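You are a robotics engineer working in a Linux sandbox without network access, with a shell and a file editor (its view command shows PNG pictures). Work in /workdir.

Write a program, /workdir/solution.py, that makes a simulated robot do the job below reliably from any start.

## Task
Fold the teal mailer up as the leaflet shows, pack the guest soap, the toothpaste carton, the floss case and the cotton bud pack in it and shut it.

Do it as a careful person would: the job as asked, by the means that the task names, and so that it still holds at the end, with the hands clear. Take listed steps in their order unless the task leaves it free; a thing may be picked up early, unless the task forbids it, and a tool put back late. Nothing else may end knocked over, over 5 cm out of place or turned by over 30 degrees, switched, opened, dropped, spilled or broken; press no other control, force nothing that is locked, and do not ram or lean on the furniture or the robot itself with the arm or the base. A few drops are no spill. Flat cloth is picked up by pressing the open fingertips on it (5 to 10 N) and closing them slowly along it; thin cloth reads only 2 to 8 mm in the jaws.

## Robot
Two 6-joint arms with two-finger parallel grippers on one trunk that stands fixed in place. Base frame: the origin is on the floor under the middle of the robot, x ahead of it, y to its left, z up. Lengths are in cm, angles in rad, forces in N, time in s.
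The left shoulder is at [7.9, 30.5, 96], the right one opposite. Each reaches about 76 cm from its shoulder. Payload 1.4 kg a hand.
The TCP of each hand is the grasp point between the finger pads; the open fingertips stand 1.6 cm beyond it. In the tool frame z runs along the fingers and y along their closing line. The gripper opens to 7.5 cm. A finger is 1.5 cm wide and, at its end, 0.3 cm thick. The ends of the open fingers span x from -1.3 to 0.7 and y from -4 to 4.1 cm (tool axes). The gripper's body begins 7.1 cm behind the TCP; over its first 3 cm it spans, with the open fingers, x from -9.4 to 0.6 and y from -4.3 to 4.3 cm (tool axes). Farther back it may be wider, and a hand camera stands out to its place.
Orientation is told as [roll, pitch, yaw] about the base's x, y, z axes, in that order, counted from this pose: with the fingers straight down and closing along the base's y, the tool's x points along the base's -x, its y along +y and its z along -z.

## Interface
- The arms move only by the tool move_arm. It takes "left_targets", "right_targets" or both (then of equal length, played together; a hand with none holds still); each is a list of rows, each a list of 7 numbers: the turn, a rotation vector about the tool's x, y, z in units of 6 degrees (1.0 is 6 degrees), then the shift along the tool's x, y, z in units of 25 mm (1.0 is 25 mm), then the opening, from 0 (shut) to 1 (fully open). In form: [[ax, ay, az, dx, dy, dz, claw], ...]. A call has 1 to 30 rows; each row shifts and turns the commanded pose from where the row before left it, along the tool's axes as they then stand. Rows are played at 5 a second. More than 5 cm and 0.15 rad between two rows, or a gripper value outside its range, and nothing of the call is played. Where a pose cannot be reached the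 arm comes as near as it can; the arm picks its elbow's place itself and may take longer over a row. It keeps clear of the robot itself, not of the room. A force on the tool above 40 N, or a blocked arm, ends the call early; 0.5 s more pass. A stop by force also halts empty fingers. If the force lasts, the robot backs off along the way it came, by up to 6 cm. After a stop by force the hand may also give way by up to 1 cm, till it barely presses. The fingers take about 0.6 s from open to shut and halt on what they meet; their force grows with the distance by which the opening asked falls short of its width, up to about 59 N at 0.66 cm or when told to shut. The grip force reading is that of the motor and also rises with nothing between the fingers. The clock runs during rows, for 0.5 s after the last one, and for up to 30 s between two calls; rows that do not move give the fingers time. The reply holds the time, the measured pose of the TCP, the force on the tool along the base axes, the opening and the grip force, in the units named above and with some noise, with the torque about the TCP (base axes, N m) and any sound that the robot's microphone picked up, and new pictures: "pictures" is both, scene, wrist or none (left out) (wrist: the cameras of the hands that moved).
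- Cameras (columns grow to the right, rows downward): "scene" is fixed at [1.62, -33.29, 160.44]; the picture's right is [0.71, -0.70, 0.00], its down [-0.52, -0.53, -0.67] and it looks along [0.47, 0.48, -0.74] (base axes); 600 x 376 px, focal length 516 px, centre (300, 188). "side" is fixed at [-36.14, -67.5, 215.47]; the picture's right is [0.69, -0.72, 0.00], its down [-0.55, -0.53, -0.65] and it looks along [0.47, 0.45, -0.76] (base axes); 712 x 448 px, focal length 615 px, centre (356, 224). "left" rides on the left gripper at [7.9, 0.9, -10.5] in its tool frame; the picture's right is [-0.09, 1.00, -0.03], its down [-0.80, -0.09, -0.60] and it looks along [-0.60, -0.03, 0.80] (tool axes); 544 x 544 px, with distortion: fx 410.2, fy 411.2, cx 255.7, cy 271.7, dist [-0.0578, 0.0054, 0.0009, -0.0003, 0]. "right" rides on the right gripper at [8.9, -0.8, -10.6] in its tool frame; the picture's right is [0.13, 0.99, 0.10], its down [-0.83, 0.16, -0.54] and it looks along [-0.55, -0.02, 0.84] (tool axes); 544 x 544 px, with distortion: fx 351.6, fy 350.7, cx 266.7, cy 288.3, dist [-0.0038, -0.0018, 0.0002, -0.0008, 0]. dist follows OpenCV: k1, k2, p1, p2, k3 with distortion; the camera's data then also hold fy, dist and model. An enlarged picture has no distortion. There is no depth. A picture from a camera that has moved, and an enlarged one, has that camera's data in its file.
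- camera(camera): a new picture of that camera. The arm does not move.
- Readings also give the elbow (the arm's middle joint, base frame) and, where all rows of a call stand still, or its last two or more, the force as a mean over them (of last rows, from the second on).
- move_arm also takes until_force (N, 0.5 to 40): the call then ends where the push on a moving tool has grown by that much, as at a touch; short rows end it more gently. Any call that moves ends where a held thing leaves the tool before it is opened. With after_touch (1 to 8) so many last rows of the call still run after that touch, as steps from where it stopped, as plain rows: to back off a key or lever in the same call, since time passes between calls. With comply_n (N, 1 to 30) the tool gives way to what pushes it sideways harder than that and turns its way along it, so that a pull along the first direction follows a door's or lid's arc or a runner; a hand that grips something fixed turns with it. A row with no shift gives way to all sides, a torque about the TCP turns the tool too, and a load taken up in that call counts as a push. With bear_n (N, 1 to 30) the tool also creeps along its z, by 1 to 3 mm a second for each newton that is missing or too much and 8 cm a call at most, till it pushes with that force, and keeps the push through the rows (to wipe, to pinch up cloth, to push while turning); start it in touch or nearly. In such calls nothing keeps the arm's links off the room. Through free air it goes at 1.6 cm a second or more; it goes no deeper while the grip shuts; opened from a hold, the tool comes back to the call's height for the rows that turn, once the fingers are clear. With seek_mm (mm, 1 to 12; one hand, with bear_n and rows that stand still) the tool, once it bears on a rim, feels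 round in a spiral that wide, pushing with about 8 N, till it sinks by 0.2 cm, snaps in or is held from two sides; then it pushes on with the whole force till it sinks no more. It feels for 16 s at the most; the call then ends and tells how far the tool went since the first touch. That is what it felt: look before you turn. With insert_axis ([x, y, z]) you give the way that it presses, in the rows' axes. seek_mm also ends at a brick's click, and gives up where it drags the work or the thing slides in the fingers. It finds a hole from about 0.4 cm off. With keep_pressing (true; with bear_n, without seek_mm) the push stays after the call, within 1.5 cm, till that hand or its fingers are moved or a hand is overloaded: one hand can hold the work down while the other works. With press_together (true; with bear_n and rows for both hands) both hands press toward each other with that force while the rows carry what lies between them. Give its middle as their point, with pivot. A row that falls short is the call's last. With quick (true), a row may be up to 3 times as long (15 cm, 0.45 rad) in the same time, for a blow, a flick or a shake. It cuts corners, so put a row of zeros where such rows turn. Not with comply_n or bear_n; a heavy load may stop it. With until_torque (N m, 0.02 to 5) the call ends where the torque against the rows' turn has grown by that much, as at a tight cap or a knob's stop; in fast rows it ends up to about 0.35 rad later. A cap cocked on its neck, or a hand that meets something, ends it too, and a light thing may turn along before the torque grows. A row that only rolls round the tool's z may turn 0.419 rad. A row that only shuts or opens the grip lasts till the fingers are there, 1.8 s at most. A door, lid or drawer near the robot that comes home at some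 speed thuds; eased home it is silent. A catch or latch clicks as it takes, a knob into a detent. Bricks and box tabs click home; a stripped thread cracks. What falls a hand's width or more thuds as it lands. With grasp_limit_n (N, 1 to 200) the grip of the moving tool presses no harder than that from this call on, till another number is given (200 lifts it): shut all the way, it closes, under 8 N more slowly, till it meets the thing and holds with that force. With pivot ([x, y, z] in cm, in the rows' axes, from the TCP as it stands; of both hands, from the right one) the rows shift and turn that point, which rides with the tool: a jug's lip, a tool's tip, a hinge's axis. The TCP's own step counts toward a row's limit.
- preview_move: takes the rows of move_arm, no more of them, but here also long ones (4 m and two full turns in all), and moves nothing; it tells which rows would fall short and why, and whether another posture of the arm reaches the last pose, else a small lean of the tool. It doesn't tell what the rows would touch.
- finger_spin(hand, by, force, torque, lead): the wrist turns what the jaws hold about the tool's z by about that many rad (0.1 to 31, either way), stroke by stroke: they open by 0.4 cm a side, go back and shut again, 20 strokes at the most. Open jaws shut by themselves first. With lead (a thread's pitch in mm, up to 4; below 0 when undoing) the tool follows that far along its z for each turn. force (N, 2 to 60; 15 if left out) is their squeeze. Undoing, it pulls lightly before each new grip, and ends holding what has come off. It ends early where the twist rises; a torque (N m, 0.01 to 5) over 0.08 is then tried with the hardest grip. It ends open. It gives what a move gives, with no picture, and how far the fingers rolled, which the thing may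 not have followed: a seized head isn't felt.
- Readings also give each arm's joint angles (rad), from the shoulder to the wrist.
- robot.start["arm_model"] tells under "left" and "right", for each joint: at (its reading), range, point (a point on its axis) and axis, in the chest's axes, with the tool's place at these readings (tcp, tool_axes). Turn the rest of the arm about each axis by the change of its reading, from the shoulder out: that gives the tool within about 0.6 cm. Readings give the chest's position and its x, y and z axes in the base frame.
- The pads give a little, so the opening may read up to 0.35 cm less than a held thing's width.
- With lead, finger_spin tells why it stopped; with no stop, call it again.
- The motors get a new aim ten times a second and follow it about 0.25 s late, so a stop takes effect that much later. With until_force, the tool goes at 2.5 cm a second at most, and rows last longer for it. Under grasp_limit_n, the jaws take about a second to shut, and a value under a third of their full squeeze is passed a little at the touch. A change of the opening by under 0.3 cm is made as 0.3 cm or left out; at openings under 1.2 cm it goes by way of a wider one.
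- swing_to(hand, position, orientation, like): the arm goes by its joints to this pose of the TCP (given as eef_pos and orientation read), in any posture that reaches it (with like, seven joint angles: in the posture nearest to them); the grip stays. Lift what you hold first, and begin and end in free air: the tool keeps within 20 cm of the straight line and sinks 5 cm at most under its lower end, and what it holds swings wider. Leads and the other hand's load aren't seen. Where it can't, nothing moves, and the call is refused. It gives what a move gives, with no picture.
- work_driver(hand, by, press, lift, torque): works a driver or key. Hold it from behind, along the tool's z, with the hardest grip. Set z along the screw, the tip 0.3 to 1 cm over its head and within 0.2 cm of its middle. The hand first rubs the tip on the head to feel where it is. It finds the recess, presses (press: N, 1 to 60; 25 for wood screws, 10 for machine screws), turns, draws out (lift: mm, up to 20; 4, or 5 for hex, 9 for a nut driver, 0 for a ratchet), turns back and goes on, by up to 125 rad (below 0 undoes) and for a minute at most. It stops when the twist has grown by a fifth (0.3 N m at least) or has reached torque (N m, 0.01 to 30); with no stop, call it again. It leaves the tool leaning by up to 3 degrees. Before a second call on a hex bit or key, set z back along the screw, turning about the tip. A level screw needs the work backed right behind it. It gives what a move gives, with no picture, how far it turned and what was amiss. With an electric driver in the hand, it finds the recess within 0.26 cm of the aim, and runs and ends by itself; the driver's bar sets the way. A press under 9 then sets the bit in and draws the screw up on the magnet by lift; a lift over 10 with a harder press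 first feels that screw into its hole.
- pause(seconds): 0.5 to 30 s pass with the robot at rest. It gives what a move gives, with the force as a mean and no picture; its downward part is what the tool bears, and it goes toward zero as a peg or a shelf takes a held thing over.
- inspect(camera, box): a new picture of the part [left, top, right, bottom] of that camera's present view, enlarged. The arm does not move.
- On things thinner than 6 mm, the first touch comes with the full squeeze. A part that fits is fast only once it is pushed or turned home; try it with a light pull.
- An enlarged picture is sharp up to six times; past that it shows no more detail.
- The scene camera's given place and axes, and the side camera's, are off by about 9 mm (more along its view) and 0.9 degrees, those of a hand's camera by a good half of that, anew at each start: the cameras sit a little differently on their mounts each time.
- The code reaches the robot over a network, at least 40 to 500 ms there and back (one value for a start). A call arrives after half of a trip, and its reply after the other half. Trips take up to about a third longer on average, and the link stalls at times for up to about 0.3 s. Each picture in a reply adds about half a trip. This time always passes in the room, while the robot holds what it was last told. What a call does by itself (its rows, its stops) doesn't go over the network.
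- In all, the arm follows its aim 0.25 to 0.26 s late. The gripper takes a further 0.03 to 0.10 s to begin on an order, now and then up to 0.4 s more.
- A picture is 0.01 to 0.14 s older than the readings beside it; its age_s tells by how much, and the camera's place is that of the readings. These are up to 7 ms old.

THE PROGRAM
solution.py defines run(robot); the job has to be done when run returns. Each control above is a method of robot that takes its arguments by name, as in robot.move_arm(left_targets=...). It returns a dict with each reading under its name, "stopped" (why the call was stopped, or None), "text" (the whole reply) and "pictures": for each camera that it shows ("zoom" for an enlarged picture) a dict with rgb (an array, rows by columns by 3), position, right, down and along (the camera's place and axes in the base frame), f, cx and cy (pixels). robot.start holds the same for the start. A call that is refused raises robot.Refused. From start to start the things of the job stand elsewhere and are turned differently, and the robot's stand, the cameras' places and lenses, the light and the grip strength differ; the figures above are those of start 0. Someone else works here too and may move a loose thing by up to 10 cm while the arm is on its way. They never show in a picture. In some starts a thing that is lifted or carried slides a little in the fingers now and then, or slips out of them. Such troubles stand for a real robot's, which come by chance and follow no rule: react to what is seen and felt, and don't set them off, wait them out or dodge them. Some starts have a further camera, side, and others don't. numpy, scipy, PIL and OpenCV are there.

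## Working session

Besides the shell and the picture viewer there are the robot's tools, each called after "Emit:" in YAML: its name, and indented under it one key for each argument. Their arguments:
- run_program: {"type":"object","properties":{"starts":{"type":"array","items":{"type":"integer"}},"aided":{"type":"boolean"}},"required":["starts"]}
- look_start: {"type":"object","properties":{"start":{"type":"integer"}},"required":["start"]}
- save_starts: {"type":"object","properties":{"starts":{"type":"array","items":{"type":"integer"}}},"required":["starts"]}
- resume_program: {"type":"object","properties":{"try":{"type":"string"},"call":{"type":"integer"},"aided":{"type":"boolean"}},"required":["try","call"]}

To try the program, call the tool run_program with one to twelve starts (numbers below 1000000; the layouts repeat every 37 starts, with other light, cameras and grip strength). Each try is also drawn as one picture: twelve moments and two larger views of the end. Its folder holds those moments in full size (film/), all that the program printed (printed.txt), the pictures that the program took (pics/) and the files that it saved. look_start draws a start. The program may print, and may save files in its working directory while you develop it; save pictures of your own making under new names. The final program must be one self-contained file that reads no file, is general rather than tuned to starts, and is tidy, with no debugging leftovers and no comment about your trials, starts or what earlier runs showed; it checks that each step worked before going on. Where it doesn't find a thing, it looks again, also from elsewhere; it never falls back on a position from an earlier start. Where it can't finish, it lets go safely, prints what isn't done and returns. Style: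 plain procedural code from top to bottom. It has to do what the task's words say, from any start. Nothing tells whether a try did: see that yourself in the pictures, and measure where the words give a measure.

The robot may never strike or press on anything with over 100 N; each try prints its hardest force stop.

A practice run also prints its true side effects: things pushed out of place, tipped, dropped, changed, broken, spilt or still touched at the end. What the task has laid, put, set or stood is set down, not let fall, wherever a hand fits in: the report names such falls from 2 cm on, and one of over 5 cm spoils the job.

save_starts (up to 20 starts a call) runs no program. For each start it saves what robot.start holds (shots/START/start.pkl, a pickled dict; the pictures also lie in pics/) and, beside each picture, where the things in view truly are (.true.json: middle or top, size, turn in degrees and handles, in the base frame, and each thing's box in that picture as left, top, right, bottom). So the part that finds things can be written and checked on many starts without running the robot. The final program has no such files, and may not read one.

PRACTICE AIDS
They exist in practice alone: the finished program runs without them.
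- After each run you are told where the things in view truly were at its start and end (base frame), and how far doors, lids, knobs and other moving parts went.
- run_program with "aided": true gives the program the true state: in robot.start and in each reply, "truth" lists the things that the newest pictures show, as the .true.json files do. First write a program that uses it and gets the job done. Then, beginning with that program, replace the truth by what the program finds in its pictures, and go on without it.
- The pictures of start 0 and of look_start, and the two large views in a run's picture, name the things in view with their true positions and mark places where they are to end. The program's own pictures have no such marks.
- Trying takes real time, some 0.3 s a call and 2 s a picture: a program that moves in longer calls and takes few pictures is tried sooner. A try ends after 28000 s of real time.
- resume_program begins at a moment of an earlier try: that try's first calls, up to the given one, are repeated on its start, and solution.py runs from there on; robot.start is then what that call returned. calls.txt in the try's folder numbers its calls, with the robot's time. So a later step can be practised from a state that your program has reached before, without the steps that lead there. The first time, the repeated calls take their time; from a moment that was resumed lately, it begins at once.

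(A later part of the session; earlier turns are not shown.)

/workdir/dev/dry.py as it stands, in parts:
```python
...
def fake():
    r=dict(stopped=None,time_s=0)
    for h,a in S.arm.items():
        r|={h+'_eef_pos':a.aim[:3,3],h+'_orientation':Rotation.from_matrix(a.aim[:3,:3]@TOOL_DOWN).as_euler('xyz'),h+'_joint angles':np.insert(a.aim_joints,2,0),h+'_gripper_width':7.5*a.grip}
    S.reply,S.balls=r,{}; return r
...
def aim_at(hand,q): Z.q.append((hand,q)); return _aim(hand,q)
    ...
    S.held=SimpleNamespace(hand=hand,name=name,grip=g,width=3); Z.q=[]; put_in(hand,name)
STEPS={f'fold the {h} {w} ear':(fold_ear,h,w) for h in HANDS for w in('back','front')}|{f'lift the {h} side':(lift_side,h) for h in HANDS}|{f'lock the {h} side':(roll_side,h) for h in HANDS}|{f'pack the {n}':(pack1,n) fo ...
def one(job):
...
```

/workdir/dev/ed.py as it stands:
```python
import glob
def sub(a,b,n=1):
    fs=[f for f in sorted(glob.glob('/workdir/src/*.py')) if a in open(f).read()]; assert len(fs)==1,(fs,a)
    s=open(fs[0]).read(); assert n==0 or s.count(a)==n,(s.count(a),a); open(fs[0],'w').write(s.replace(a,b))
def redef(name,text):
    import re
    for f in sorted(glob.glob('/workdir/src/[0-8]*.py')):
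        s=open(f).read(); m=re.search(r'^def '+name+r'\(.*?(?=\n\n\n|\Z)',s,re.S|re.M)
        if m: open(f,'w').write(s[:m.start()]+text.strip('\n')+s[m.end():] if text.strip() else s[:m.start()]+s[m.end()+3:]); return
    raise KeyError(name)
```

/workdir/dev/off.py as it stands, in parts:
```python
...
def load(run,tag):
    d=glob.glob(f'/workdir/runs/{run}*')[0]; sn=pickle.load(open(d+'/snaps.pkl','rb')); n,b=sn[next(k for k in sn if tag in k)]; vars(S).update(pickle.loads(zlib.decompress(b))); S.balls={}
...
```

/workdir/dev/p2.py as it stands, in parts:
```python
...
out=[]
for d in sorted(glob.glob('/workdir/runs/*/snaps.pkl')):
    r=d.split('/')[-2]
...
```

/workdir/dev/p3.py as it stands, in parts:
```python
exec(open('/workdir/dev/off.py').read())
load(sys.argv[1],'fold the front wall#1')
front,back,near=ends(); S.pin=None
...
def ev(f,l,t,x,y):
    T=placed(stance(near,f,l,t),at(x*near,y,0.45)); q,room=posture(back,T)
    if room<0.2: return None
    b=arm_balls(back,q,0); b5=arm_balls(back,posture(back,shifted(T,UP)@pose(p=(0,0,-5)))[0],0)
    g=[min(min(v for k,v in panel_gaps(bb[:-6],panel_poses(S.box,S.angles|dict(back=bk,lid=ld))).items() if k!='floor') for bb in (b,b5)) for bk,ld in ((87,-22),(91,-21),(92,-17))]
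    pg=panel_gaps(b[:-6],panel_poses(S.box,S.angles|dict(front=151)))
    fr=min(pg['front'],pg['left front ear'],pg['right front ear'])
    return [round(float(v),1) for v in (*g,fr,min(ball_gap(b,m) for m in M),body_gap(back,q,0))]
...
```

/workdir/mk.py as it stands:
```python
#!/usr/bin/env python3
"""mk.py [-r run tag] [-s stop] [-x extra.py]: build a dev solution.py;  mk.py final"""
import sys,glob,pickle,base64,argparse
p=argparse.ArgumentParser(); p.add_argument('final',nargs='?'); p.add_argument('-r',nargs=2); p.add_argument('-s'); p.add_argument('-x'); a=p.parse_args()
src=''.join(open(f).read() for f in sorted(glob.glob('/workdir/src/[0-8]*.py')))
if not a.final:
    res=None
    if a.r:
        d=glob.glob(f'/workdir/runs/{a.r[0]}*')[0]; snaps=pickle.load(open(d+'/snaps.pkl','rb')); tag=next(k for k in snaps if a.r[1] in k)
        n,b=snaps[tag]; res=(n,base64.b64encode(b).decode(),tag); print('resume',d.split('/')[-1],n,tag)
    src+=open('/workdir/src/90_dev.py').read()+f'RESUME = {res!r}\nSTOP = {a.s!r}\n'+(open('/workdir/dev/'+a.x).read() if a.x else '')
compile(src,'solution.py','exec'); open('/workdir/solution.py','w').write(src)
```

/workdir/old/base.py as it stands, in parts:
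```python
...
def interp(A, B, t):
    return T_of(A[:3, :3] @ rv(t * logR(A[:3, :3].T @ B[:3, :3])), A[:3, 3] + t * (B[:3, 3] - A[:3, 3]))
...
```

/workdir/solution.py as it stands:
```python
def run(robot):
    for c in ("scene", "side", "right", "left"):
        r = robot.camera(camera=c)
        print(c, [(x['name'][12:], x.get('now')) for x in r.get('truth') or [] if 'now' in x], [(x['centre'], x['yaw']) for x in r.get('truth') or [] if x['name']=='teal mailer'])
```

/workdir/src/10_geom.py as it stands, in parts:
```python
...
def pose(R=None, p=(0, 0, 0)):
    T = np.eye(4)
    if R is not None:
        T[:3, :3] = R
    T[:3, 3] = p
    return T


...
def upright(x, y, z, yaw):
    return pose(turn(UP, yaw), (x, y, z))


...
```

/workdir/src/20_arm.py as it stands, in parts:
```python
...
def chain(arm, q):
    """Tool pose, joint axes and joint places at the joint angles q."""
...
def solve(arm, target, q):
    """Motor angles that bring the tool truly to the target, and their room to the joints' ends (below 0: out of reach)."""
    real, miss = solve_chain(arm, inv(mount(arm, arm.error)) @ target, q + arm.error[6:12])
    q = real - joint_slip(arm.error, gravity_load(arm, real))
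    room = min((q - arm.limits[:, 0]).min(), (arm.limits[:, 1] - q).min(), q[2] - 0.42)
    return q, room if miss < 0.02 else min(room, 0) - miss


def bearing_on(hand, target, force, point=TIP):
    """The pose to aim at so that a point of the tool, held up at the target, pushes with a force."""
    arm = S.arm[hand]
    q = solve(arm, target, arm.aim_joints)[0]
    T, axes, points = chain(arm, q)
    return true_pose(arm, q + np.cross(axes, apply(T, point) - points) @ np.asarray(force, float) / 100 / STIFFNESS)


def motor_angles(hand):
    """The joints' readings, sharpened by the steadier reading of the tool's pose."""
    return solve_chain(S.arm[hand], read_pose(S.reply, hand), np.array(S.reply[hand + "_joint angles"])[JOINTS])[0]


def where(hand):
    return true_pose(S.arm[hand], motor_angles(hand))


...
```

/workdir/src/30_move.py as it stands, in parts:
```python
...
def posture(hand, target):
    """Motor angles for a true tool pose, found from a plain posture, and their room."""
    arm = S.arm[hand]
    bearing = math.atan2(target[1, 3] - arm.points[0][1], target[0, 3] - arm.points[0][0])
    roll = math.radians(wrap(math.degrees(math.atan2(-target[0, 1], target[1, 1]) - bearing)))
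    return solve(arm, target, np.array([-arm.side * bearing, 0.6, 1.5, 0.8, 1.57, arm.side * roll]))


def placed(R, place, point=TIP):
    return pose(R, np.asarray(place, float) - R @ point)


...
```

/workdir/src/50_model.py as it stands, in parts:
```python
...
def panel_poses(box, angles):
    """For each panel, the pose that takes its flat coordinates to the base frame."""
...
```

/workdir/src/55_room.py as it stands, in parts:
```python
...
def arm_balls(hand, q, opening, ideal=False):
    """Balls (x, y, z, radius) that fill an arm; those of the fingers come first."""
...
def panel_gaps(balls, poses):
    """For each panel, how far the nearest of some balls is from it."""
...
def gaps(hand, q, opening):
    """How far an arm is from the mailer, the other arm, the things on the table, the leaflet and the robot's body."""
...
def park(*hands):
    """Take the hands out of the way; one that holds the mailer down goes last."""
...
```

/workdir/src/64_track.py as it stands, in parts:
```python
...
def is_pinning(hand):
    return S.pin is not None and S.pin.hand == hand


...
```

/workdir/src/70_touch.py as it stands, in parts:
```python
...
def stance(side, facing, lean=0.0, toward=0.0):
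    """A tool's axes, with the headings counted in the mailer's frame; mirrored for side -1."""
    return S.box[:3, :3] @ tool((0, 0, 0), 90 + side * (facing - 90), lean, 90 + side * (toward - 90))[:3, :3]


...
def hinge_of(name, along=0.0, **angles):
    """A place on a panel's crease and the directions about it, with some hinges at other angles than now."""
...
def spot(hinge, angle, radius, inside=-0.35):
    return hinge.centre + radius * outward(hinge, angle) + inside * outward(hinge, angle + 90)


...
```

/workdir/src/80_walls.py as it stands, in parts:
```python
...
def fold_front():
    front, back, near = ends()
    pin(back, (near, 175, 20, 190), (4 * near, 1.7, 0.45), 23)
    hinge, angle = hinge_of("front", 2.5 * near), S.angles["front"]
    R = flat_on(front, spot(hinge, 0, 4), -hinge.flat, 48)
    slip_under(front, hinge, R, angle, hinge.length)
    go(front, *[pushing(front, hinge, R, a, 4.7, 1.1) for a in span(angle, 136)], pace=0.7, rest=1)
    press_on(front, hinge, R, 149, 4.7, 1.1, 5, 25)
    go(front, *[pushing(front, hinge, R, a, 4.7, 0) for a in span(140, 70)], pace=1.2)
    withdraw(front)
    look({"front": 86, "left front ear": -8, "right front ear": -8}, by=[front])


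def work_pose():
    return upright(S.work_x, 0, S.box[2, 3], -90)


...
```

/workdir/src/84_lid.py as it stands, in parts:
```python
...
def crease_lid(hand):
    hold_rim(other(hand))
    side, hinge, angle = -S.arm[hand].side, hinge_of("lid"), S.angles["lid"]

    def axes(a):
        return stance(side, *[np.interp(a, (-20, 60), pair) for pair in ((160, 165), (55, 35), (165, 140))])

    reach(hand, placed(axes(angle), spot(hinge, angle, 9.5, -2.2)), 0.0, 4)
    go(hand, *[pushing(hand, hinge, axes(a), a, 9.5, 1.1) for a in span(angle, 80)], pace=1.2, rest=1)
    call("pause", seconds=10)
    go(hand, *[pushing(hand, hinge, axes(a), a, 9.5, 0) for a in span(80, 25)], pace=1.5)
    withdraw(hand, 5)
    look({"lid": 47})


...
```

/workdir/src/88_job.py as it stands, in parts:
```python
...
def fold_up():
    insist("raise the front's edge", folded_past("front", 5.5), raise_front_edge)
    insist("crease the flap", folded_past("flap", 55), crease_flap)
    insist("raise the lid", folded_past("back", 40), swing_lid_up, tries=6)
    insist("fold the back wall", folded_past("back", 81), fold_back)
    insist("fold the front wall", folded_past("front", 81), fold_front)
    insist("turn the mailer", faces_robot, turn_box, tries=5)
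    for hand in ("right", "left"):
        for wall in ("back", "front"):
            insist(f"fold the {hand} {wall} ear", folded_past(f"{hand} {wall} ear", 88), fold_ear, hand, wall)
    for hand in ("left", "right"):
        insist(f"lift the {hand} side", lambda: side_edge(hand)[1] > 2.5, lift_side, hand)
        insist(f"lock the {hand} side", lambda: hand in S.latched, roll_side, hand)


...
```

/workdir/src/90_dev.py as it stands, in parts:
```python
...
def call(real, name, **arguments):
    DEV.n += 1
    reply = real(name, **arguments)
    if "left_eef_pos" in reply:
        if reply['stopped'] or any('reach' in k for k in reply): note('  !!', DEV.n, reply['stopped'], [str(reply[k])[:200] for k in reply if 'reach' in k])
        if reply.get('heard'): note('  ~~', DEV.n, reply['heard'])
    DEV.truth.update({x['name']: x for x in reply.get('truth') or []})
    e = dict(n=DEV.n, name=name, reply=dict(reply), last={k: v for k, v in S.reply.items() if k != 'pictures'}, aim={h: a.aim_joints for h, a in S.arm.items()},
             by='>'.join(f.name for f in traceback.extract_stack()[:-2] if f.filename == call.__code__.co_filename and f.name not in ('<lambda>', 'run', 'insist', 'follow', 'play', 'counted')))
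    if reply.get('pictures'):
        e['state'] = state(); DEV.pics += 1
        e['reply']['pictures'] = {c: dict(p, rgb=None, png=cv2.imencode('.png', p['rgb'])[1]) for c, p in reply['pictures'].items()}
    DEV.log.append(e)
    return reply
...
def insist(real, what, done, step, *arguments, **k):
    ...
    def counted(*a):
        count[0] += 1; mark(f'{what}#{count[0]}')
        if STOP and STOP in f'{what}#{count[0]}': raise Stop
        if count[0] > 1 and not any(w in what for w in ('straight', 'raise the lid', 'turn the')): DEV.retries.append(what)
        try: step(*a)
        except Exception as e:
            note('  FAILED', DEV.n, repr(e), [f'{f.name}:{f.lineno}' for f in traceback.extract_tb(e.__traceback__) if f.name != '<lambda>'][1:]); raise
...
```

```bash
cd /workdir && cat > dev/audit.py <<'E'
"""audit.py first_run [step filter]: margins of every reach() over logged states"""
exec(open('/workdir/dev/off.py').read())
from multiprocessing import Pool
from collections import defaultdict
Z=SimpleNamespace(rec=[])
def fake():
    r=dict(stopped=None,time_s=0)
    for h,a in S.arm.items():
        r|={h+'_eef_pos':a.aim[:3,3],h+'_orientation':Rotation.from_matrix(a.aim[:3,:3]@TOOL_DOWN).as_euler('xyz'),h+'_joint angles':np.insert(a.aim_joints,2,0),h+'_gripper_width':7.5*a.grip}
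    S.reply,S.balls=r,{}; return r
def call(name,**k): return fake()
def look(expected=None,**k): S.angles|=expected or {}
def peek(*a): pass
def press_on(*a): pass
def who(): return '>'.join(f.name for f in traceback.extract_stack()[:-2] if f.filename=='<string>' and f.name not in('<lambda>','go','reach','follow'))
def travel(hand,goal,grip=None,rest=0):
    aim_at(hand,goal); S.arm[hand].grip=S.arm[hand].grip if grip is None else grip; fake()
_reach=reach
def reach(hand,target,grip=None,back=5.0):
    q,room=posture(hand,target@pose(p=(0,0,-back))); o=S.arm[hand].grip if grip is None else grip; g=gaps(hand,q,o)
    pg=panel_gaps(arm_balls(hand,q,o)[:-6],panel_poses(S.box,S.angles))
    Z.rec.append((who()+':'+hand[0],g[0]+0.5,g[1]-0.5,g[4],room-0.04,min(pg,key=pg.get)))
    travel(hand,q,grip); go(hand,target)
def follow(paths,pace=0,grips=None,rest=0,**k):
    for h,p in paths.items():
        q=S.arm[h].aim_joints
        for T in p: q,room=solve(S.arm[h],T,q)
        aim_at(h,q)
        if grips and h in grips: S.arm[h].grip=np.atleast_1d(grips[h])[-1]
    fake()
STEPS={"raise the front's edge":(raise_front_edge,),'crease the flap':(crease_flap,),'raise the lid':(swing_lid_up,),'fold the back wall':(fold_back,),'fold the front wall':(fold_front,),'turn the mailer':(turn_box,)}|{f'fold the {h} {w} ear':(fold_ear,h,w) for h in HANDS for w in('back','front')}|{f'lift the {h} side':(lift_side,h) for h in HANDS}|{f'lock the {h} side':(roll_side,h) for h in HANDS}|{f'fold the {h} wing':(fold_wing,h) for h in HANDS}|{'crease the lid':(crease_lid,'right'),'tuck the flap in':(tuck_flap,'right'),'shut the lid':(press_lid,'right')}
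def one(d):
    sn=pickle.load(open(d,'rb')); out=[]
    for tag,(n,b) in sn.items():
        t=tag.split('#')[0]
        if t not in STEPS or len(sys.argv)>2 and not any(k in t for k in sys.argv[2:]): continue
        vars(S).update(pickle.loads(zlib.decompress(b))); vars(S).setdefault('work_x',41); S.adrift=set(); fake(); Z.rec=[]
        try: STEPS[t][0](*STEPS[t][1:])
        except Failed as e: pass
        out+=[(d.split('/')[-2],tag,*r) for r in Z.rec]
    return out
ds=[d for d in sorted(glob.glob('/workdir/runs/*/snaps.pkl')) if int(d.split('/')[-2][:3])>=int(sys.argv[1])]
with Pool(2) as p: R=sum(p.map(one,ds),[])
pickle.dump(R,open('/tmp/audit.pkl','wb'))
G=defaultdict(list)
for r in R: G[r[1].split('#')[0].replace('the ','')+' '+r[2]].append(r)
for k,v in G.items():
    A=np.array([r[3:7] for r in v]); i=A[:,0].argmin()
    print(k[:60].ljust(60),str(len(v)).rjust(3),' | '.join(f'{A[:,j].min():5.2f} {np.median(A[:,j]):5.2f}' for j in range(4)),v[i][0],v[i][7])
E
time timeout 560 python dev/audit.py 95
```

```text
raise front's edge raise_front_edge>pin:r                    102  5.32  5.53 | 38.15 39.92 |  8.27 11.93 |  0.87  0.92 102_start91 floor
raise front's edge raise_front_edge>lift_edge>prise>prise:l  170  4.62  4.74 | 13.08 13.75 |  8.04 10.32 |  0.64  0.85 102_start89 front
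crease flap crease_flap>pin:l                                102  5.27  5.56 | 38.08 39.92 |  9.97 12.64 |  0.77  0.89 102_start80 back
crease flap crease_flap>lift_edge>prise>prise:r              170  4.57  4.70 | 14.91 15.55 |  9.33 12.46 |  0.57  0.77 095_start86 flap
raise lid swing_lid_up>pin:l                                 204  5.88  6.06 | 47.83 49.02 |  8.52 11.02 |  0.70  0.94 102_start80 floor
raise lid swing_lid_up:r                                      68  2.49  3.17 | 27.88 30.23 |  6.76 11.86 |  0.53  0.72 102_start91 flap
fold back wall fold_back>pin:l                               108  5.88  6.05 | 47.98 49.08 |  8.57 11.09 |  0.70  0.94 102_start80 floor
fold back wall fold_back:r                                    36  0.84  3.66 | 16.99 21.16 |  7.12 10.93 |  0.27  0.34 095_start86 lid
fold front wall fold_front>pin:r                             102  1.03  1.50 | 24.24 25.59 |  2.74  5.11 |  0.70  0.85 095_start87 flap
fold front wall fold_front>slip_under:l                       34  3.33  3.77 | 12.83 13.68 |  8.53 10.56 |  0.47  0.67 095_start85 front
turn mailer turn_box:l                                        82  3.10  3.27 | 27.91 33.07 | 11.24 11.90 |  0.19  0.73 095_start81 flap
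fold right back ear fold_ear>hold_floor>pin:l                189  1.73  3.20 | 41.31 42.59 |  5.20  6.95 |  0.71  0.79 106_start31 front
fold right back ear fold_ear:r                                63  1.08  1.78 | 22.97 23.95 | 14.32 15.18 |  0.39  0.56 106_start63 right back ear
fold right front ear fold_ear>hold_floor>pin:l               129  1.54  3.10 | 40.57 42.32 |  4.63  6.50 |  0.72  0.78 102_start115 front
fold right front ear fold_ear:r                               43  3.41  4.51 | 17.34 17.94 |  3.32  4.69 |  0.13  0.19 103_start121 right front ear
fold left back ear fold_ear>hold_floor>pin:r                 123  1.48  2.14 | 41.21 42.42 |  5.83  7.67 |  0.74  0.83 102_start93 right front ear
fold left back ear fold_ear:l                                 41  1.20  1.70 | 23.31 24.02 | 14.32 14.87 |  0.48  0.60 107_start63 left back ear
fold left front ear fold_ear>hold_floor>pin:r                123  1.59  2.37 | 41.26 42.40 |  6.26  7.97 |  0.75  0.84 103_start121 right front ear
fold left front ear fold_ear:l                                41  2.61  3.76 | 17.74 18.20 |  2.32  4.09 |  0.12  0.17 103_start121 left front ear
lift left side lift_side>hold_floor>pin:r                    123  1.14  2.52 | 41.23 42.42 |  6.11  7.80 |  0.75  0.84 102_start116 right front ear
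lift left side lift_side>prise>prise:l                        41  4.48  4.65 | 24.29 24.71 | 12.20 12.59 |  0.68  0.76 102_start80 left inner
lock left side roll_side>hold_floor>pin:r                    129  1.08  2.52 | 41.18 42.42 |  6.11  7.81 |  0.72  0.84 102_start116 right front ear
lock left side roll_side>square_wall:l                        84  2.03  2.48 |  9.74 10.44 |  0.03  7.12 |  0.61  0.83 095_start76 left front ear
lock left side roll_side>roll_over>slip_under:l               42  3.45  3.57 | 30.58 30.93 | 10.13 12.06 |  0.56  0.66 102_start80 left inner
lock left side roll_side>press_rim:l                         129  3.41  3.69 |  4.54  5.41 | 11.60 11.87 |  0.82  0.91 095_start76 left front ear
lift right side lift_side>hold_floor>pin:l                   123  2.33  2.55 | 41.13 42.13 |  5.60  6.98 |  0.72  0.79 095_start76 left rim
lift right side lift_side>prise>prise:r                       41  4.42  4.60 | 24.24 24.45 | 12.67 13.24 |  0.45  0.64 102_start91 right inner
lock right side roll_side>hold_floor>pin:l                   150  2.33  2.50 | 40.85 42.01 |  5.58  6.71 |  0.66  0.77 095_start76 left rim
lock right side roll_side>roll_over>slip_under:r              44  3.46  3.56 | 30.94 31.19 | 13.13 14.39 |  0.20  0.46 098_start80 right inner
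lock right side roll_side>press_rim:r                        150  3.48  3.65 |  4.24  5.07 | 11.58 12.01 |  0.82  0.91 102_start91 right outer
fold right wing fold_wing>hold_front:l                        40  3.27  3.42 | 35.56 37.04 | 11.60 11.82 |  0.74  0.83 095_start76 front
fold right wing fold_wing:r                                   40  1.72  2.06 | 17.35 17.73 | 13.92 14.25 |  0.30  0.42 107_start63 right wing
fold left wing fold_wing>hold_front:r                         40  3.27  3.39 | 33.73 36.16 | 11.61 11.84 |  0.70  0.79 102_start91 front
fold left wing fold_wing:l                                    40  1.64  2.07 | 17.46 17.76 | 13.93 14.19 |  0.30  0.42 107_start63 left wing
crease lid crease_lid>hold_rim>pin:l                         120  5.15  5.48 | 51.56 52.52 | 12.38 12.71 |  0.54  0.59 095_start75 left wing
crease lid crease_lid:r                                       40  0.18  0.32 | 18.93 19.12 | 12.30 12.62 |  0.67  0.74 102_start80 lid
tuck flap in tuck_flap:r                                      40  3.27  3.37 | 15.63 16.39 | 11.79 12.05 |  0.38  0.62 102_start91 flap
shut lid press_lid>hold_rim>pin:l                            120  5.48  6.00 | 51.38 52.52 | 12.38 12.71 |  0.54  0.59 095_start86 lid
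shut lid press_lid:r                                          40  4.38  5.00 | 13.00 13.75 | 11.30 11.53 |  0.92  1.02 102_start111 front
raise front's edge raise_front_edge>pin:l                     42  5.33  5.56 | 38.63 40.91 | 11.63 13.50 |  0.87  0.92 095_start76 floor
raise front's edge raise_front_edge>lift_edge>prise>prise:r   70  4.65  4.71 | 13.06 13.73 |  9.23 11.79 |  0.71  0.77 103_start120 front
crease flap crease_flap>pin:r                                 42  5.27  5.44 | 38.92 41.37 | 11.65 13.39 |  0.87  0.89 107_start31 back
crease flap crease_flap>lift_edge>prise>prise:l               70  4.59  4.75 | 14.88 15.64 | 12.28 12.86 |  0.63  0.73 095_start76 flap
raise lid swing_lid_up>pin:r                                  84  5.90  5.99 | 48.38 49.46 |  9.92 12.26 |  0.84  0.89 107_start31 floor
raise lid swing_lid_up:l                                      28  2.51  3.16 | 28.20 30.33 | 10.25 12.57 |  0.60  0.70 095_start76 flap
fold back wall fold_back>pin:r                                42  5.90  6.00 | 48.38 49.45 | 10.13 12.34 |  0.84  0.89 107_start31 floor
fold back wall fold_back:l                                    14  3.43  3.56 | 20.90 21.14 | 10.39 13.24 |  0.28  0.34 103_start120 lid
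fold front wall fold_front>pin:l                              42  0.73  1.63 | 24.55 26.54 |  4.95  6.49 |  0.78  0.83 102_start88 flap
fold front wall fold_front>slip_under:r                       14  3.35  3.72 | 13.31 13.51 |  9.16 11.61 |  0.64  0.66 103_start120 front
turn mailer turn_box:r                                        14  3.28  3.31 | 41.74 44.00 | 11.57 12.32 |  0.45  0.52 102_start88 flap
lock left side roll_side>roll_over:l                           1  2.75  2.75 | 13.22 13.22 | 12.09 12.09 |  0.73  0.73 095_start76 left front ear
tuck flap in tuck_flap>hold_rim>pin:l                        117  4.79  4.83 | 51.58 52.55 | 12.38 12.71 |  0.54  0.59 103_start118 lid
lock right side roll_side>roll_over:r                          6  2.43  4.72 | 16.07 21.14 | 13.08 13.58 |  0.35  0.64 095_start80 right inner
real	0m45.124s
user	1m23.307s
sys	0m0.227s
```

```bash
cd /workdir && cat > dev/p4.py <<'E'
exec(open('/workdir/dev/off.py').read())
L=[]
for d in sorted(glob.glob('/workdir/runs/*/snaps.pkl')):
    r=d.split('/')[-2]
    if int(r[:3])<82: continue
    try: load(r,'crease the lid#1'); L.append(round(S.angles['lid']))
    except StopIteration: pass
print(sorted(L))
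load('102_start80','crease the lid#1'); hand='right'
for angle in range(-40,40,5):
    S.angles['lid']=angle
    side, hinge = -S.arm[hand].side, hinge_of("lid")
    def axes(a): return stance(side, *[np.interp(a, (-20, 60), pair) for pair in ((160, 165), (55, 35), (165, 140))])
    o=[]
    for ins in (-2.2,-3.0):
      T=placed(axes(angle), spot(hinge, angle, 9.5, ins))
      for b in (4,0):
        q,room=posture(hand,T@pose(p=(0,0,-b))); B=arm_balls(hand,q,0)[:-6]; P=panel_poses(S.box,S.angles)
        pg=panel_gaps(B,P); k=min(pg,key=pg.get); i=np.argmin([panel_gaps(B[j:j+1],{k:P[k]})[k] for j in range(len(B))])
        o.append(f'{pg[k]:.2f} {k} {i-2*len(FINGER_BALLS)}')
    print(angle,o)
E
python dev/p4.py
cat >> dev/p3.py <<'E'
print()
for s in (0,5,10,15,20): print(s,ev(175+s,20,190-s,4,1.7),ev(175+s,20+0.4*s,190-s,4,1.7),ev(175+0.6*s,20,190-s,4,1.7))
E
python dev/p3.py 110_start32 | tail -5
```

```text
[-29, -29, -29, -28, -28, -27, -27, -26, -26, -26, -26, -26, -26, -25, -25, -25, -25, -24, -24, -24, -24, -24, -24, -24, -23, -23, -23, -23, -23, -23, -23, -23, -23, -23, -23, -23, -23, -23, -23, -23, -23, -23, -23, -23, -23, -23, -22, -22, -22, -22, -22, -22, -22, -22, -22, -22, -22, -22, -22, -21, -21, -21, -21, -21, -21, -21, -21, -21, -21, -21, -20, -20, -20, -5, -4]
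-40 ['-1.20 flap -25', '-0.83 flap 7', '-0.99 flap -25', '-1.00 flap -25']
-35 ['-0.56 flap -25', '-1.22 flap -25', '-0.39 flap -42', '-1.12 flap -25']
-30 ['-0.35 flap -42', '-1.53 flap 8', '-0.20 lid -42', '-1.55 flap 8']
-25 ['-0.32 lid -45', '-1.08 flap 8', '0.12 lid -42', '-0.87 flap 8']
-20 ['-0.09 lid -45', '-0.59 lid -35', '0.43 lid -42', '-0.22 lid -31']
-15 ['0.16 lid -45', '-0.42 lid -35', '0.72 lid -42', '0.08 lid -31']
-10 ['0.42 lid -45', '-0.19 lid -35', '1.03 lid -45', '0.40 lid -31']
-5 ['0.66 lid -47', '0.06 lid -35', '1.28 lid -45', '0.72 lid -31']
0 ['0.88 lid -47', '0.32 lid -35', '1.56 lid -45', '0.96 lid -35']
5 ['1.13 lid -47', '0.58 lid -35', '1.85 lid -45', '1.22 lid -35']
10 ['1.39 lid -47', '0.85 lid -35', '2.10 lid -47', '1.50 lid -35']
15 ['1.65 lid -47', '1.13 lid -35', '2.37 lid -47', '1.78 lid -35']
20 ['1.93 lid -47', '1.35 lid -39', '2.65 lid -47', '2.07 lid -35']
25 ['2.21 lid -47', '1.56 lid -39', '2.93 lid -47', '2.35 lid -39']
30 ['2.49 lid -47', '1.76 lid -39', '3.22 lid -47', '2.56 lid -39']
35 ['2.77 lid -47', '1.93 lid -47', '3.51 lid -47', '2.73 lid -47']
0 [0.7, -0.9, -2.2, 1.4, 3.1, 3.8] [0.7, -0.9, -2.2, 1.4, 3.1, 3.8] [0.7, -0.9, -2.2, 1.4, 3.1, 3.8]
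5 [1.0, -0.0, -1.4, 1.3, 2.9, 3.8] [1.0, -0.1, -1.4, 1.3, 2.9, 3.5] [1.0, -0.2, -1.5, 1.3, 2.9, 3.8]
10 [1.4, 0.8, -0.4, 1.2, 2.2, 3.8] [1.4, 0.7, -0.4, 1.2, 2.1, 3.2] [1.4, 0.5, -0.7, 1.2, 2.6, 3.8]
15 [1.9, 1.2, 0.5, 1.0, 1.2, 3.9] [1.8, 1.2, 0.5, 1.0, 0.9, 3.0] [1.7, 1.0, 0.0, 1.1, 2.0, 3.8]
20 [2.3, 1.6, 1.2, 0.8, 0.2, 4.1] [2.4, 1.8, 1.4, 0.7, -0.3, 3.0] [2.1, 1.4, 0.6, 1.0, 1.3, 3.9]
```

```bash
cd /workdir && python - <<'E'
exec(open('dev/ed.py').read())
sub('''    pin(back, (near, 175, 20, 190), (4 * near, 1.7, 0.45), 23)
''','''    dodge = np.interp(S.angles["back"] + S.angles["lid"], (63, 76), (0, 18))  # the flap of a steep lid juts out over the floor
    pin(back, (near, 175 + 0.6 * dodge, 20, 190 - dodge), (4 * near, 1.7, 0.45), 23)
''')
sub('''spot(hinge, angle, 9.5, -2.2)), 0.0, 4)''','''spot(hinge, angle, 9.5, np.interp(angle, (-40, -20), (-5, -2.2)))), 0.0, 4)''')
E
sed -i 's/for ins in (-2.2,-3.0):/for ins in (np.interp(angle, (-40, -20), (-5, -2.2)),):/; s/{i-2\*len(FINGER_BALLS)}/{room:.2f}/' dev/p4.py; python dev/p4.py | head -8; python dev/dry.py 107_start63 41,45,47,49 'crease the lid'
cat > dev/x8.py <<'E'
def resumed():
    S.box = upright(39.9 + S.gauge[0], 5.7 + S.gauge[1], S.box[2, 3], -176)
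    S.angles |= {'front': 16.8, 'back': 90.7, 'lid': -21.3, 'flap': 70.2, 'left back ear': -33.6, 'right back ear': -33.6}
    for h, a in S.arm.items():
        a.aim_joints = motor_angles(h)
        if is_pinning(h):
            S.pin.pose = where(h); a.aim_joints = solve(a, bearing_on(h, where(h), -20 * UP), a.aim_joints)[0]
        a.aim = chain(a, a.aim_joints)[0]
    S.adrift = set(HANDS); park(*HANDS); look()
E
./mk.py -r 110_start32 'fold the front wall#1' -s 'fold the right front ear' -x x8.py
```

```text
[-29, -29, -29, -28, -28, -27, -27, -26, -26, -26, -26, -26, -26, -25, -25, -25, -25, -24, -24, -24, -24, -24, -24, -24, -23, -23, -23, -23, -23, -23, -23, -23, -23, -23, -23, -23, -23, -23, -23, -23, -23, -23, -23, -23, -23, -23, -22, -22, -22, -22, -22, -22, -22, -22, -22, -22, -22, -22, -22, -21, -21, -21, -21, -21, -21, -21, -21, -21, -21, -21, -20, -20, -20, -5, -4]
-40 ['-1.02 flap 0.80', '-1.00 lid 0.74']
-35 ['-0.83 flap 0.80', '-1.41 flap 0.80']
-30 ['-0.13 flap 0.80', '-1.39 flap 0.84']
-25 ['0.06 lid 0.81', '-0.89 flap 0.84']
-20 ['-0.09 lid 0.81', '-0.59 lid 0.85']
-15 ['0.16 lid 0.85', '-0.42 lid 0.89']
-10 ['0.42 lid 0.90', '-0.19 lid 0.93']
crease the lid             1.42/1.3          1.12/1.3          0.93/1.3          0.66/1.3         
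resume 110_start32 301 fold the front wall#1
```

Emit:
resume_program:
  try: "109_start32"
  call: 306
  aided: true

```text
start 32: the program ran to its end; ended at 939 s after 86 calls; force stops 0; side effects: kit box is still touched; picture: runs/112_start32/film.png
truly, at the start (base frame, cm): teal mailer middle [32.3, 4.1, 73.6], turned -92.0 degrees; guest soap middle [41.8, -19.9, 74.4], turned 44.0 degrees; teal mailer inside top [32.7, 4.1, 73.7], turned -92.0 degrees; toothpaste carton middle [38.0, 49.5, 74.4], turned 151.0 degrees; floss case middle [56.1, 32.3, 74.3], turned -57.0 degrees; cotton bud pack middle [46.2, -27.8, 74.3], turned 160.0 degrees; teal mailer right front ear middle [23.2, -8.2, 73.6], turned to -0.0 degrees (shut 90.0, open 0.0); teal mailer right outer wall middle [32.0, -9.3, 73.6], turned to -0.0 degrees (shut 90.0, open 0.0); teal mailer right wall top middle [31.9, -12.6, 73.6], turned to 0.0 degrees (shut 90.0, open 0.0); teal mailer left front ear middle [23.9, 17.0, 73.6], turned to -0.0 degrees (shut 90.0, open 0.0); teal mailer left outer wall middle [32.7, 17.5, 73.6], turned to -0.0 degrees (shut 90.0, open 0.0); teal mailer right inner wall middle [31.8, -16.0, 73.6], turned to 0.0 degrees (shut 90.0, open 0.0); teal mailer left wall top middle [32.8, 20.9, 73.6], turned to 0.0 degrees (shut 90.0, open 0.0); teal mailer front wall middle [23.4, 4.4, 73.6], turned to 0.0 degrees (shut 90.0, open 0.0); teal mailer left inner wall middle [32.9, 24.2, 73.6], turned to 0.0 degrees (shut 90.0, open 0.0); teal mailer right back ear middle [40.8, -8.7, 73.6], turned to 0.0 degrees (shut 90.0, open 0.0)
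truly, at the end (base frame, cm): teal mailer middle [39.8, -0.8, 73.6], turned -91.0 degrees; guest soap middle [40.7, -40.9, 74.4], turned 0.0 degrees; teal mailer inside top [40.2, -0.8, 73.7], turned -91.0 degrees; toothpaste carton middle [38.0, 49.5, 74.4], turned 151.0 degrees; floss case middle [47.4, 39.9, 74.3], turned -91.0 degrees; cotton bud pack middle [54.9, -41.0, 74.3], turned 179.0 degrees; teal mailer right outer wall middle [39.7, -14.2, 73.6], turned to 0.2 degrees (shut 90.0, open 0.0); teal mailer right wall top middle [39.6, -17.6, 73.6], turned to -0.0 degrees (shut 90.0, open 0.0); teal mailer right back ear middle [43.5, -10.7, 76.9], turned to 93.5 degrees (shut 90.0, open 0.0); teal mailer right front ear middle [33.0, -13.2, 76.5], turned to -13.2 degrees (shut 90.0, open 0.0); teal mailer front wall middle [33.8, -0.7, 76.6], turned to 87.0 degrees (shut 90.0, open 0.0); teal mailer left outer wall middle [40.0, 12.6, 73.6], turned to 0.0 degrees (shut 90.0, open 0.0); teal mailer right inner wall middle [39.6, -20.9, 73.6], turned to -0.0 degrees (shut 90.0, open 0.0); teal mailer left front ear middle [33.4, 11.8, 76.5], turned to -13.2 degrees (shut 90.0, open 0.0); teal mailer back wall middle [46.3, -0.9, 76.6], turned to 80.2 degrees (shut 90.0, open 0.0); teal mailer left back ear middle [47.8, 11.3, 76.2], turned to -33.5 degrees (shut 90.0, open 0.0)
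truly, parts that move: teal mailer right front ear turns from 90 (shut) to 0 (open) degrees: -0 at the start, -27.3 to -0 on the way, -13.2 at the end; teal mailer right outer wall turns from 90 (shut) to 0 (open) degrees: -0 at the start, -0 to 0.2 on the way, 0.2 at the end; teal mailer right wall top turns from 90 (shut) to 0 (open) degrees: 0 at the start, 0 to 0 on the way, -0 at the end; teal mailer left front ear turns from 90 (shut) to 0 (open) degrees: -0 at the start, -27.3 to -0 on the way, -13.2 at the end; teal mailer left outer wall turns from 90 (shut) to 0 (open) degrees: -0 at the start, -0 to -0 on the way, 0 at the end; teal mailer right inner wall turns from 90 (shut) to 0 (open) degrees: 0 at the start, 0 to 0 on the way, -0 at the end; teal mailer left wall top turns from 90 (shut) to 0 (open) degrees: 0 at the start, 0 to 0 on the way, -0 at the end; teal mailer front wall turns from 90 (shut) to 0 (open) degrees: 0 at the start, 0 to 146.1 on the way, 87 at the end
calls 387 pics 22 real 220 retries []
```

```bash
cd /workdir && cat runs/112_start32/log.txt | cut -c1-170 && python - <<'E'
exec(open('dev/ed.py').read())
sub('''spot(hinge, angle, 9.5, np.interp(angle, (-40, -20), (-5, -2.2)))), 0.0, 4)''','''spot(hinge, angle, 9.5, -2.2)), 0.0, 4)''')
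sub('''[np.interp(a, (-20, 60), pair) for pair in ((160, 165), (55, 35), (165, 140))]''','''[np.interp(a, (-40, -20, 60), values) for values in ((160, 160, 165), (68, 55, 35), (172, 165, 140))]''')
E
sed -i 's/for ins in (np.interp(angle, (-40, -20), (-5, -2.2)),):/for ins in (-2.2,):/; s/\[np.interp(a, (-20, 60), pair) for pair in ((160, 165), (55, 35), (165, 140))\]/[np.interp(a, (-40, -20, 60), values) for values in ((160, 160, 165), (68, 55, 35), (172, 165, 140))]/' dev/p4.py; python dev/p4.py | sed -n 2,8p; python dev/dry.py 107_start63 41,45,47,49 'crease the lid'; python dev/dry.py 102_start80 41,45,47,49 'crease the lid'
```

```text
   look[308-309] sisc q0.63 at 41.1,6.4,-176 moved 0.0,-0.1,0 err -0.0,0.1,0 
   look[310-311] scsi q0.63 at 41.1,6.5,-176 moved -0.0,-0.0,0 err -0.0,0.1,0 
== fold the front wall#1: call 311 t=728.4
   look[316-317] sisc q0.60 at 40.7,6.7,-177 moved 0.3,-0.3,-1 err 0.0,0.1,0 
   pressed to 150 r 4.3
   look[339-341] lesi q0.62 at 40.8,6.6,-177 moved -0.1,0.1,0 err 0.1,0.0,0 front=87/87 RfrontE=-14/-13 LfrontE=-12
== turn the mailer#1: call 341 t=813.1
   look[347-348] sisc q0.61 at 40.7,6.7,-176 moved 0.0,-0.1,0 err -0.0,0.2,1 
   look[356-359] lesisc q0.62 at 40.6,1.4,-108 moved 0.0,-0.3,-1 err 0.0,-0.0,1 
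== turn the mailer#2: call 359 t=865.7
   look[361-362] sisc q0.60 at 40.7,1.8,-108 moved -0.3,-0.1,0 err 0.1,0.3,1 
   look[371-374] lesisc q0.59 at 41.0,0.1,-90 moved -0.1,0.0,-0 err 0.0,0.1,1 
== fold the right back ear#1: call 374 t=902.1
   look[378-379] sisc q0.57 at 41.1,0.2,-90 moved -0.1,0.1,-0 err 0.1,0.3,1 
   look[386-387] risi q0.61 at 41.3,-0.3,-90 moved 0.4,0.2,0 err 0.3,-0.1,1 RbackE=92/94
== fold the right front ear#1: call 387 t=938.0
-40 ['-0.57 flap 0.52', '-1.21 flap 0.56']
-35 ['-0.93 flap 0.59', '-0.98 flap 0.63']
-30 ['-0.48 flap 0.66', '-1.28 flap 0.71']
-25 ['-0.21 flap 0.74', '-1.25 flap 0.78']
-20 ['-0.09 lid 0.81', '-0.59 lid 0.85']
-15 ['0.16 lid 0.85', '-0.42 lid 0.89']
-10 ['0.42 lid 0.90', '-0.19 lid 0.93']
crease the lid             1.48/1.3          1.20/1.3          1.02/1.3          0.80/1.3         
crease the lid             1.47/1.4          1.19/1.4          1.01/1.4          0.78/1.3         
```

```bash
cd /workdir && cat > dev/p5.py <<'E'
exec(open('/workdir/dev/off.py').read())
load('102_start80','crease the lid#1'); hand='right'; side=1
def ev(angle,f,l,t,x,ins=-2.2):
    S.work_x=x; S.box=work_pose(); S.angles['lid']=angle; hinge=hinge_of('lid')
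    T=placed(stance(side,f,l,t), spot(hinge, angle, 9.5, ins)); o=[]
    for b in (4,0):
        q,room=posture(hand,T@pose(p=(0,0,-b))); g=gaps(hand,q,0); o+=[g[0]]
    return np.array(o+[room,g[3]])
for angle in (-20,-25,-30,-35,-40):
    for st in ((160,55,165),(160,55,175),(160,55,185),(170,55,175),(170,55,185),(180,55,185),(180,55,195)):
        print(angle,st,ev(angle,*st,42),ev(angle,*st,47))
E
python dev/p5.py
```

```text
-20 (160, 55, 165) [-0.08 -0.59  0.85  3.22] [-0.07 -0.61  0.61 -1.94]
-20 (160, 55, 175) [ 0.53 -0.07  0.72 -0.35] [ 0.51 -0.09  0.05 -5.37]
-20 (160, 55, 185) [ 1.15  0.48  0.21 -3.89] [-0.68 -1.06 -3.77 -4.96]
-20 (170, 55, 175) [ 0.59 -0.08  0.74  0.42] [ 0.58 -0.09  0.22 -4.74]
-20 (170, 55, 185) [ 1.22  0.46  0.32 -3.14] [-0.69 -1.24 -3.27 -4.8 ]
-20 (180, 55, 185) [ 1.29  0.39  0.42 -2.38] [-0.39 -1.07 -2.76 -4.74]
-20 (180, 55, 195) [-0.26 -0.84 -2.53 -3.23] [-0.8  -1.29 -6.38 -3.93]
-25 (160, 55, 165) [-0.32 -1.08  0.85  2.5 ] [-0.29 -1.06  0.55 -2.65]
-25 (160, 55, 175) [ 0.28 -0.3   0.67 -1.07] [ 0.26 -0.4  -0.29 -5.88]
-25 (160, 55, 185) [ 0.89  0.23  0.08 -4.6 ] [-0.76 -1.11 -4.23 -5.16]
-25 (170, 55, 175) [ 0.35 -0.34  0.73 -0.3 ] [ 0.33 -0.32  0.09 -5.45]
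-25 (170, 55, 185) [ 0.97  0.23  0.23 -3.86] [-0.87 -1.18 -3.71 -4.99]
-25 (180, 55, 185) [ 1.05  0.14  0.35 -3.09] [-0.76 -1.21 -3.21 -4.91]
-25 (180, 55, 195) [-0.49 -0.92 -3.   -3.4 ] [-0.91 -0.94 -6.84 -4.12]
-30 (160, 55, 165) [-0.34 -1.53  0.85  1.83] [-0.32 -1.55  0.5  -3.32]
-30 (160, 55, 175) [ 0.04 -0.49  0.62 -1.74] [-0.3  -1.21 -1.07 -5.92]
-30 (160, 55, 185) [ 0.27 -0.03 -0.21 -5.21] [-0.95 -1.51 -4.64 -5.34]
-30 (170, 55, 175) [ 0.12 -0.95  0.69 -0.97] [ 0.09 -0.96 -0.2  -6.07]
-30 (170, 55, 185) [ 0.73 -0.    0.12 -4.52] [-0.96 -1.39 -4.12 -5.19]
-30 (180, 55, 185) [ 0.81 -0.09  0.27 -3.75] [-0.7  -1.11 -3.6  -5.08]
-30 (180, 55, 195) [-0.78 -1.58 -3.41 -3.58] [-0.95 -1.22 -7.26 -4.31]
-35 (160, 55, 165) [-0.56 -1.23  0.85  1.22] [-0.54 -1.24  0.45 -3.93]
-35 (160, 55, 175) [-0.17 -1.13  0.58 -2.35] [-0.68 -0.95 -1.61 -5.89]
-35 (160, 55, 185) [-0.31 -0.54 -0.76 -5.36] [-0.92 -1.01 -5.02 -5.53]
-35 (170, 55, 175) [-0.09 -1.57  0.65 -1.58] [-0.18 -1.32 -0.75 -6.22]
-35 (170, 55, 185) [ 0.36 -0.22 -0.03 -5.13] [-1.   -1.28 -4.49 -5.37]
-35 (180, 55, 185) [ 0.56 -0.61  0.18 -4.36] [-1.2  -1.49 -3.94 -5.25]
-35 (180, 55, 195) [-0.68 -1.04 -3.77 -3.76] [-1.08 -1.14 -7.63 -4.48]
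-40 (160, 55, 165) [-1.2  -0.83  0.84  0.66] [-1.19 -0.82  0.4  -4.49]
-40 (160, 55, 175) [-0.33 -1.51  0.54 -2.91] [-1.23 -1.41 -1.94 -6.05]
-40 (160, 55, 185) [-0.5  -1.47 -1.36 -5.18] [-0.93 -1.51 -5.35 -5.7 ]
-40 (170, 55, 175) [-0.28 -1.09  0.61 -2.14] [-0.59 -1.2  -1.34 -5.88]
-40 (170, 55, 185) [-0.16 -0.96 -0.29 -5.47] [-0.89 -1.42 -4.82 -5.55]
-40 (180, 55, 185) [ 0.31 -1.18  0.08 -4.92] [-0.88 -0.99 -4.24 -5.43]
-40 (180, 55, 195) [-1.13 -1.48 -4.08 -3.93] [-0.73 -1.28 -7.96 -4.65]
```

```bash
cd /workdir && python - <<'E'
exec(open('dev/ed.py').read())
sub('''((160, 160, 165), (68, 55, 35), (172, 165, 140))''','''((170, 160, 165), (55, 55, 35), (173, 165, 140))''')
E
sed -i 's/((160, 160, 165), (68, 55, 35), (172, 165, 140))/((170, 160, 165), (55, 55, 35), (173, 165, 140))/' dev/p4.py; python dev/p4.py | sed -n 2,7p; python dev/dry.py 107_start63 41,45,47,49 'crease the lid'; diff -r old/src_108 src; cp -r src old/src_112; ./mk.py final; grep -c "" solution.py; grep -n "truth\|pickle\|DEV" solution.py | head -3
```

```text
-40 ['-0.41 flap 0.71', '-1.26 flap 0.70']
-35 ['-0.31 lid 0.74', '-1.30 flap 0.77']
-30 ['-0.27 lid 0.76', '-1.50 flap 0.79']
-25 ['-0.21 lid 0.78', '-0.97 flap 0.82']
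-20 ['-0.09 lid 0.81', '-0.59 lid 0.85']
-15 ['0.16 lid 0.85', '-0.42 lid 0.89']
crease the lid             1.42/1.3          1.12/1.3          0.93/1.3          0.66/1.3         
diff -r old/src_108/80_walls.py src/80_walls.py
84c84,85
<     pin(back, (near, 175, 20, 190), (4 * near, 1.7, 0.45), 23)
---
>     dodge = np.interp(S.angles["back"] + S.angles["lid"], (63, 76), (0, 18))  # the flap of a steep lid juts out over the floor
>     pin(back, (near, 175 + 0.6 * dodge, 20, 190 - dodge), (4 * near, 1.7, 0.45), 23)
diff -r old/src_108/84_lid.py src/84_lid.py
44c44
<         return stance(side, *[np.interp(a, (-20, 60), pair) for pair in ((160, 165), (55, 35), (165, 140))])
---
>         return stance(side, *[np.interp(a, (-40, -20, 60), values) for values in ((170, 160, 165), (55, 55, 35), (173, 165, 140))])
2401
```

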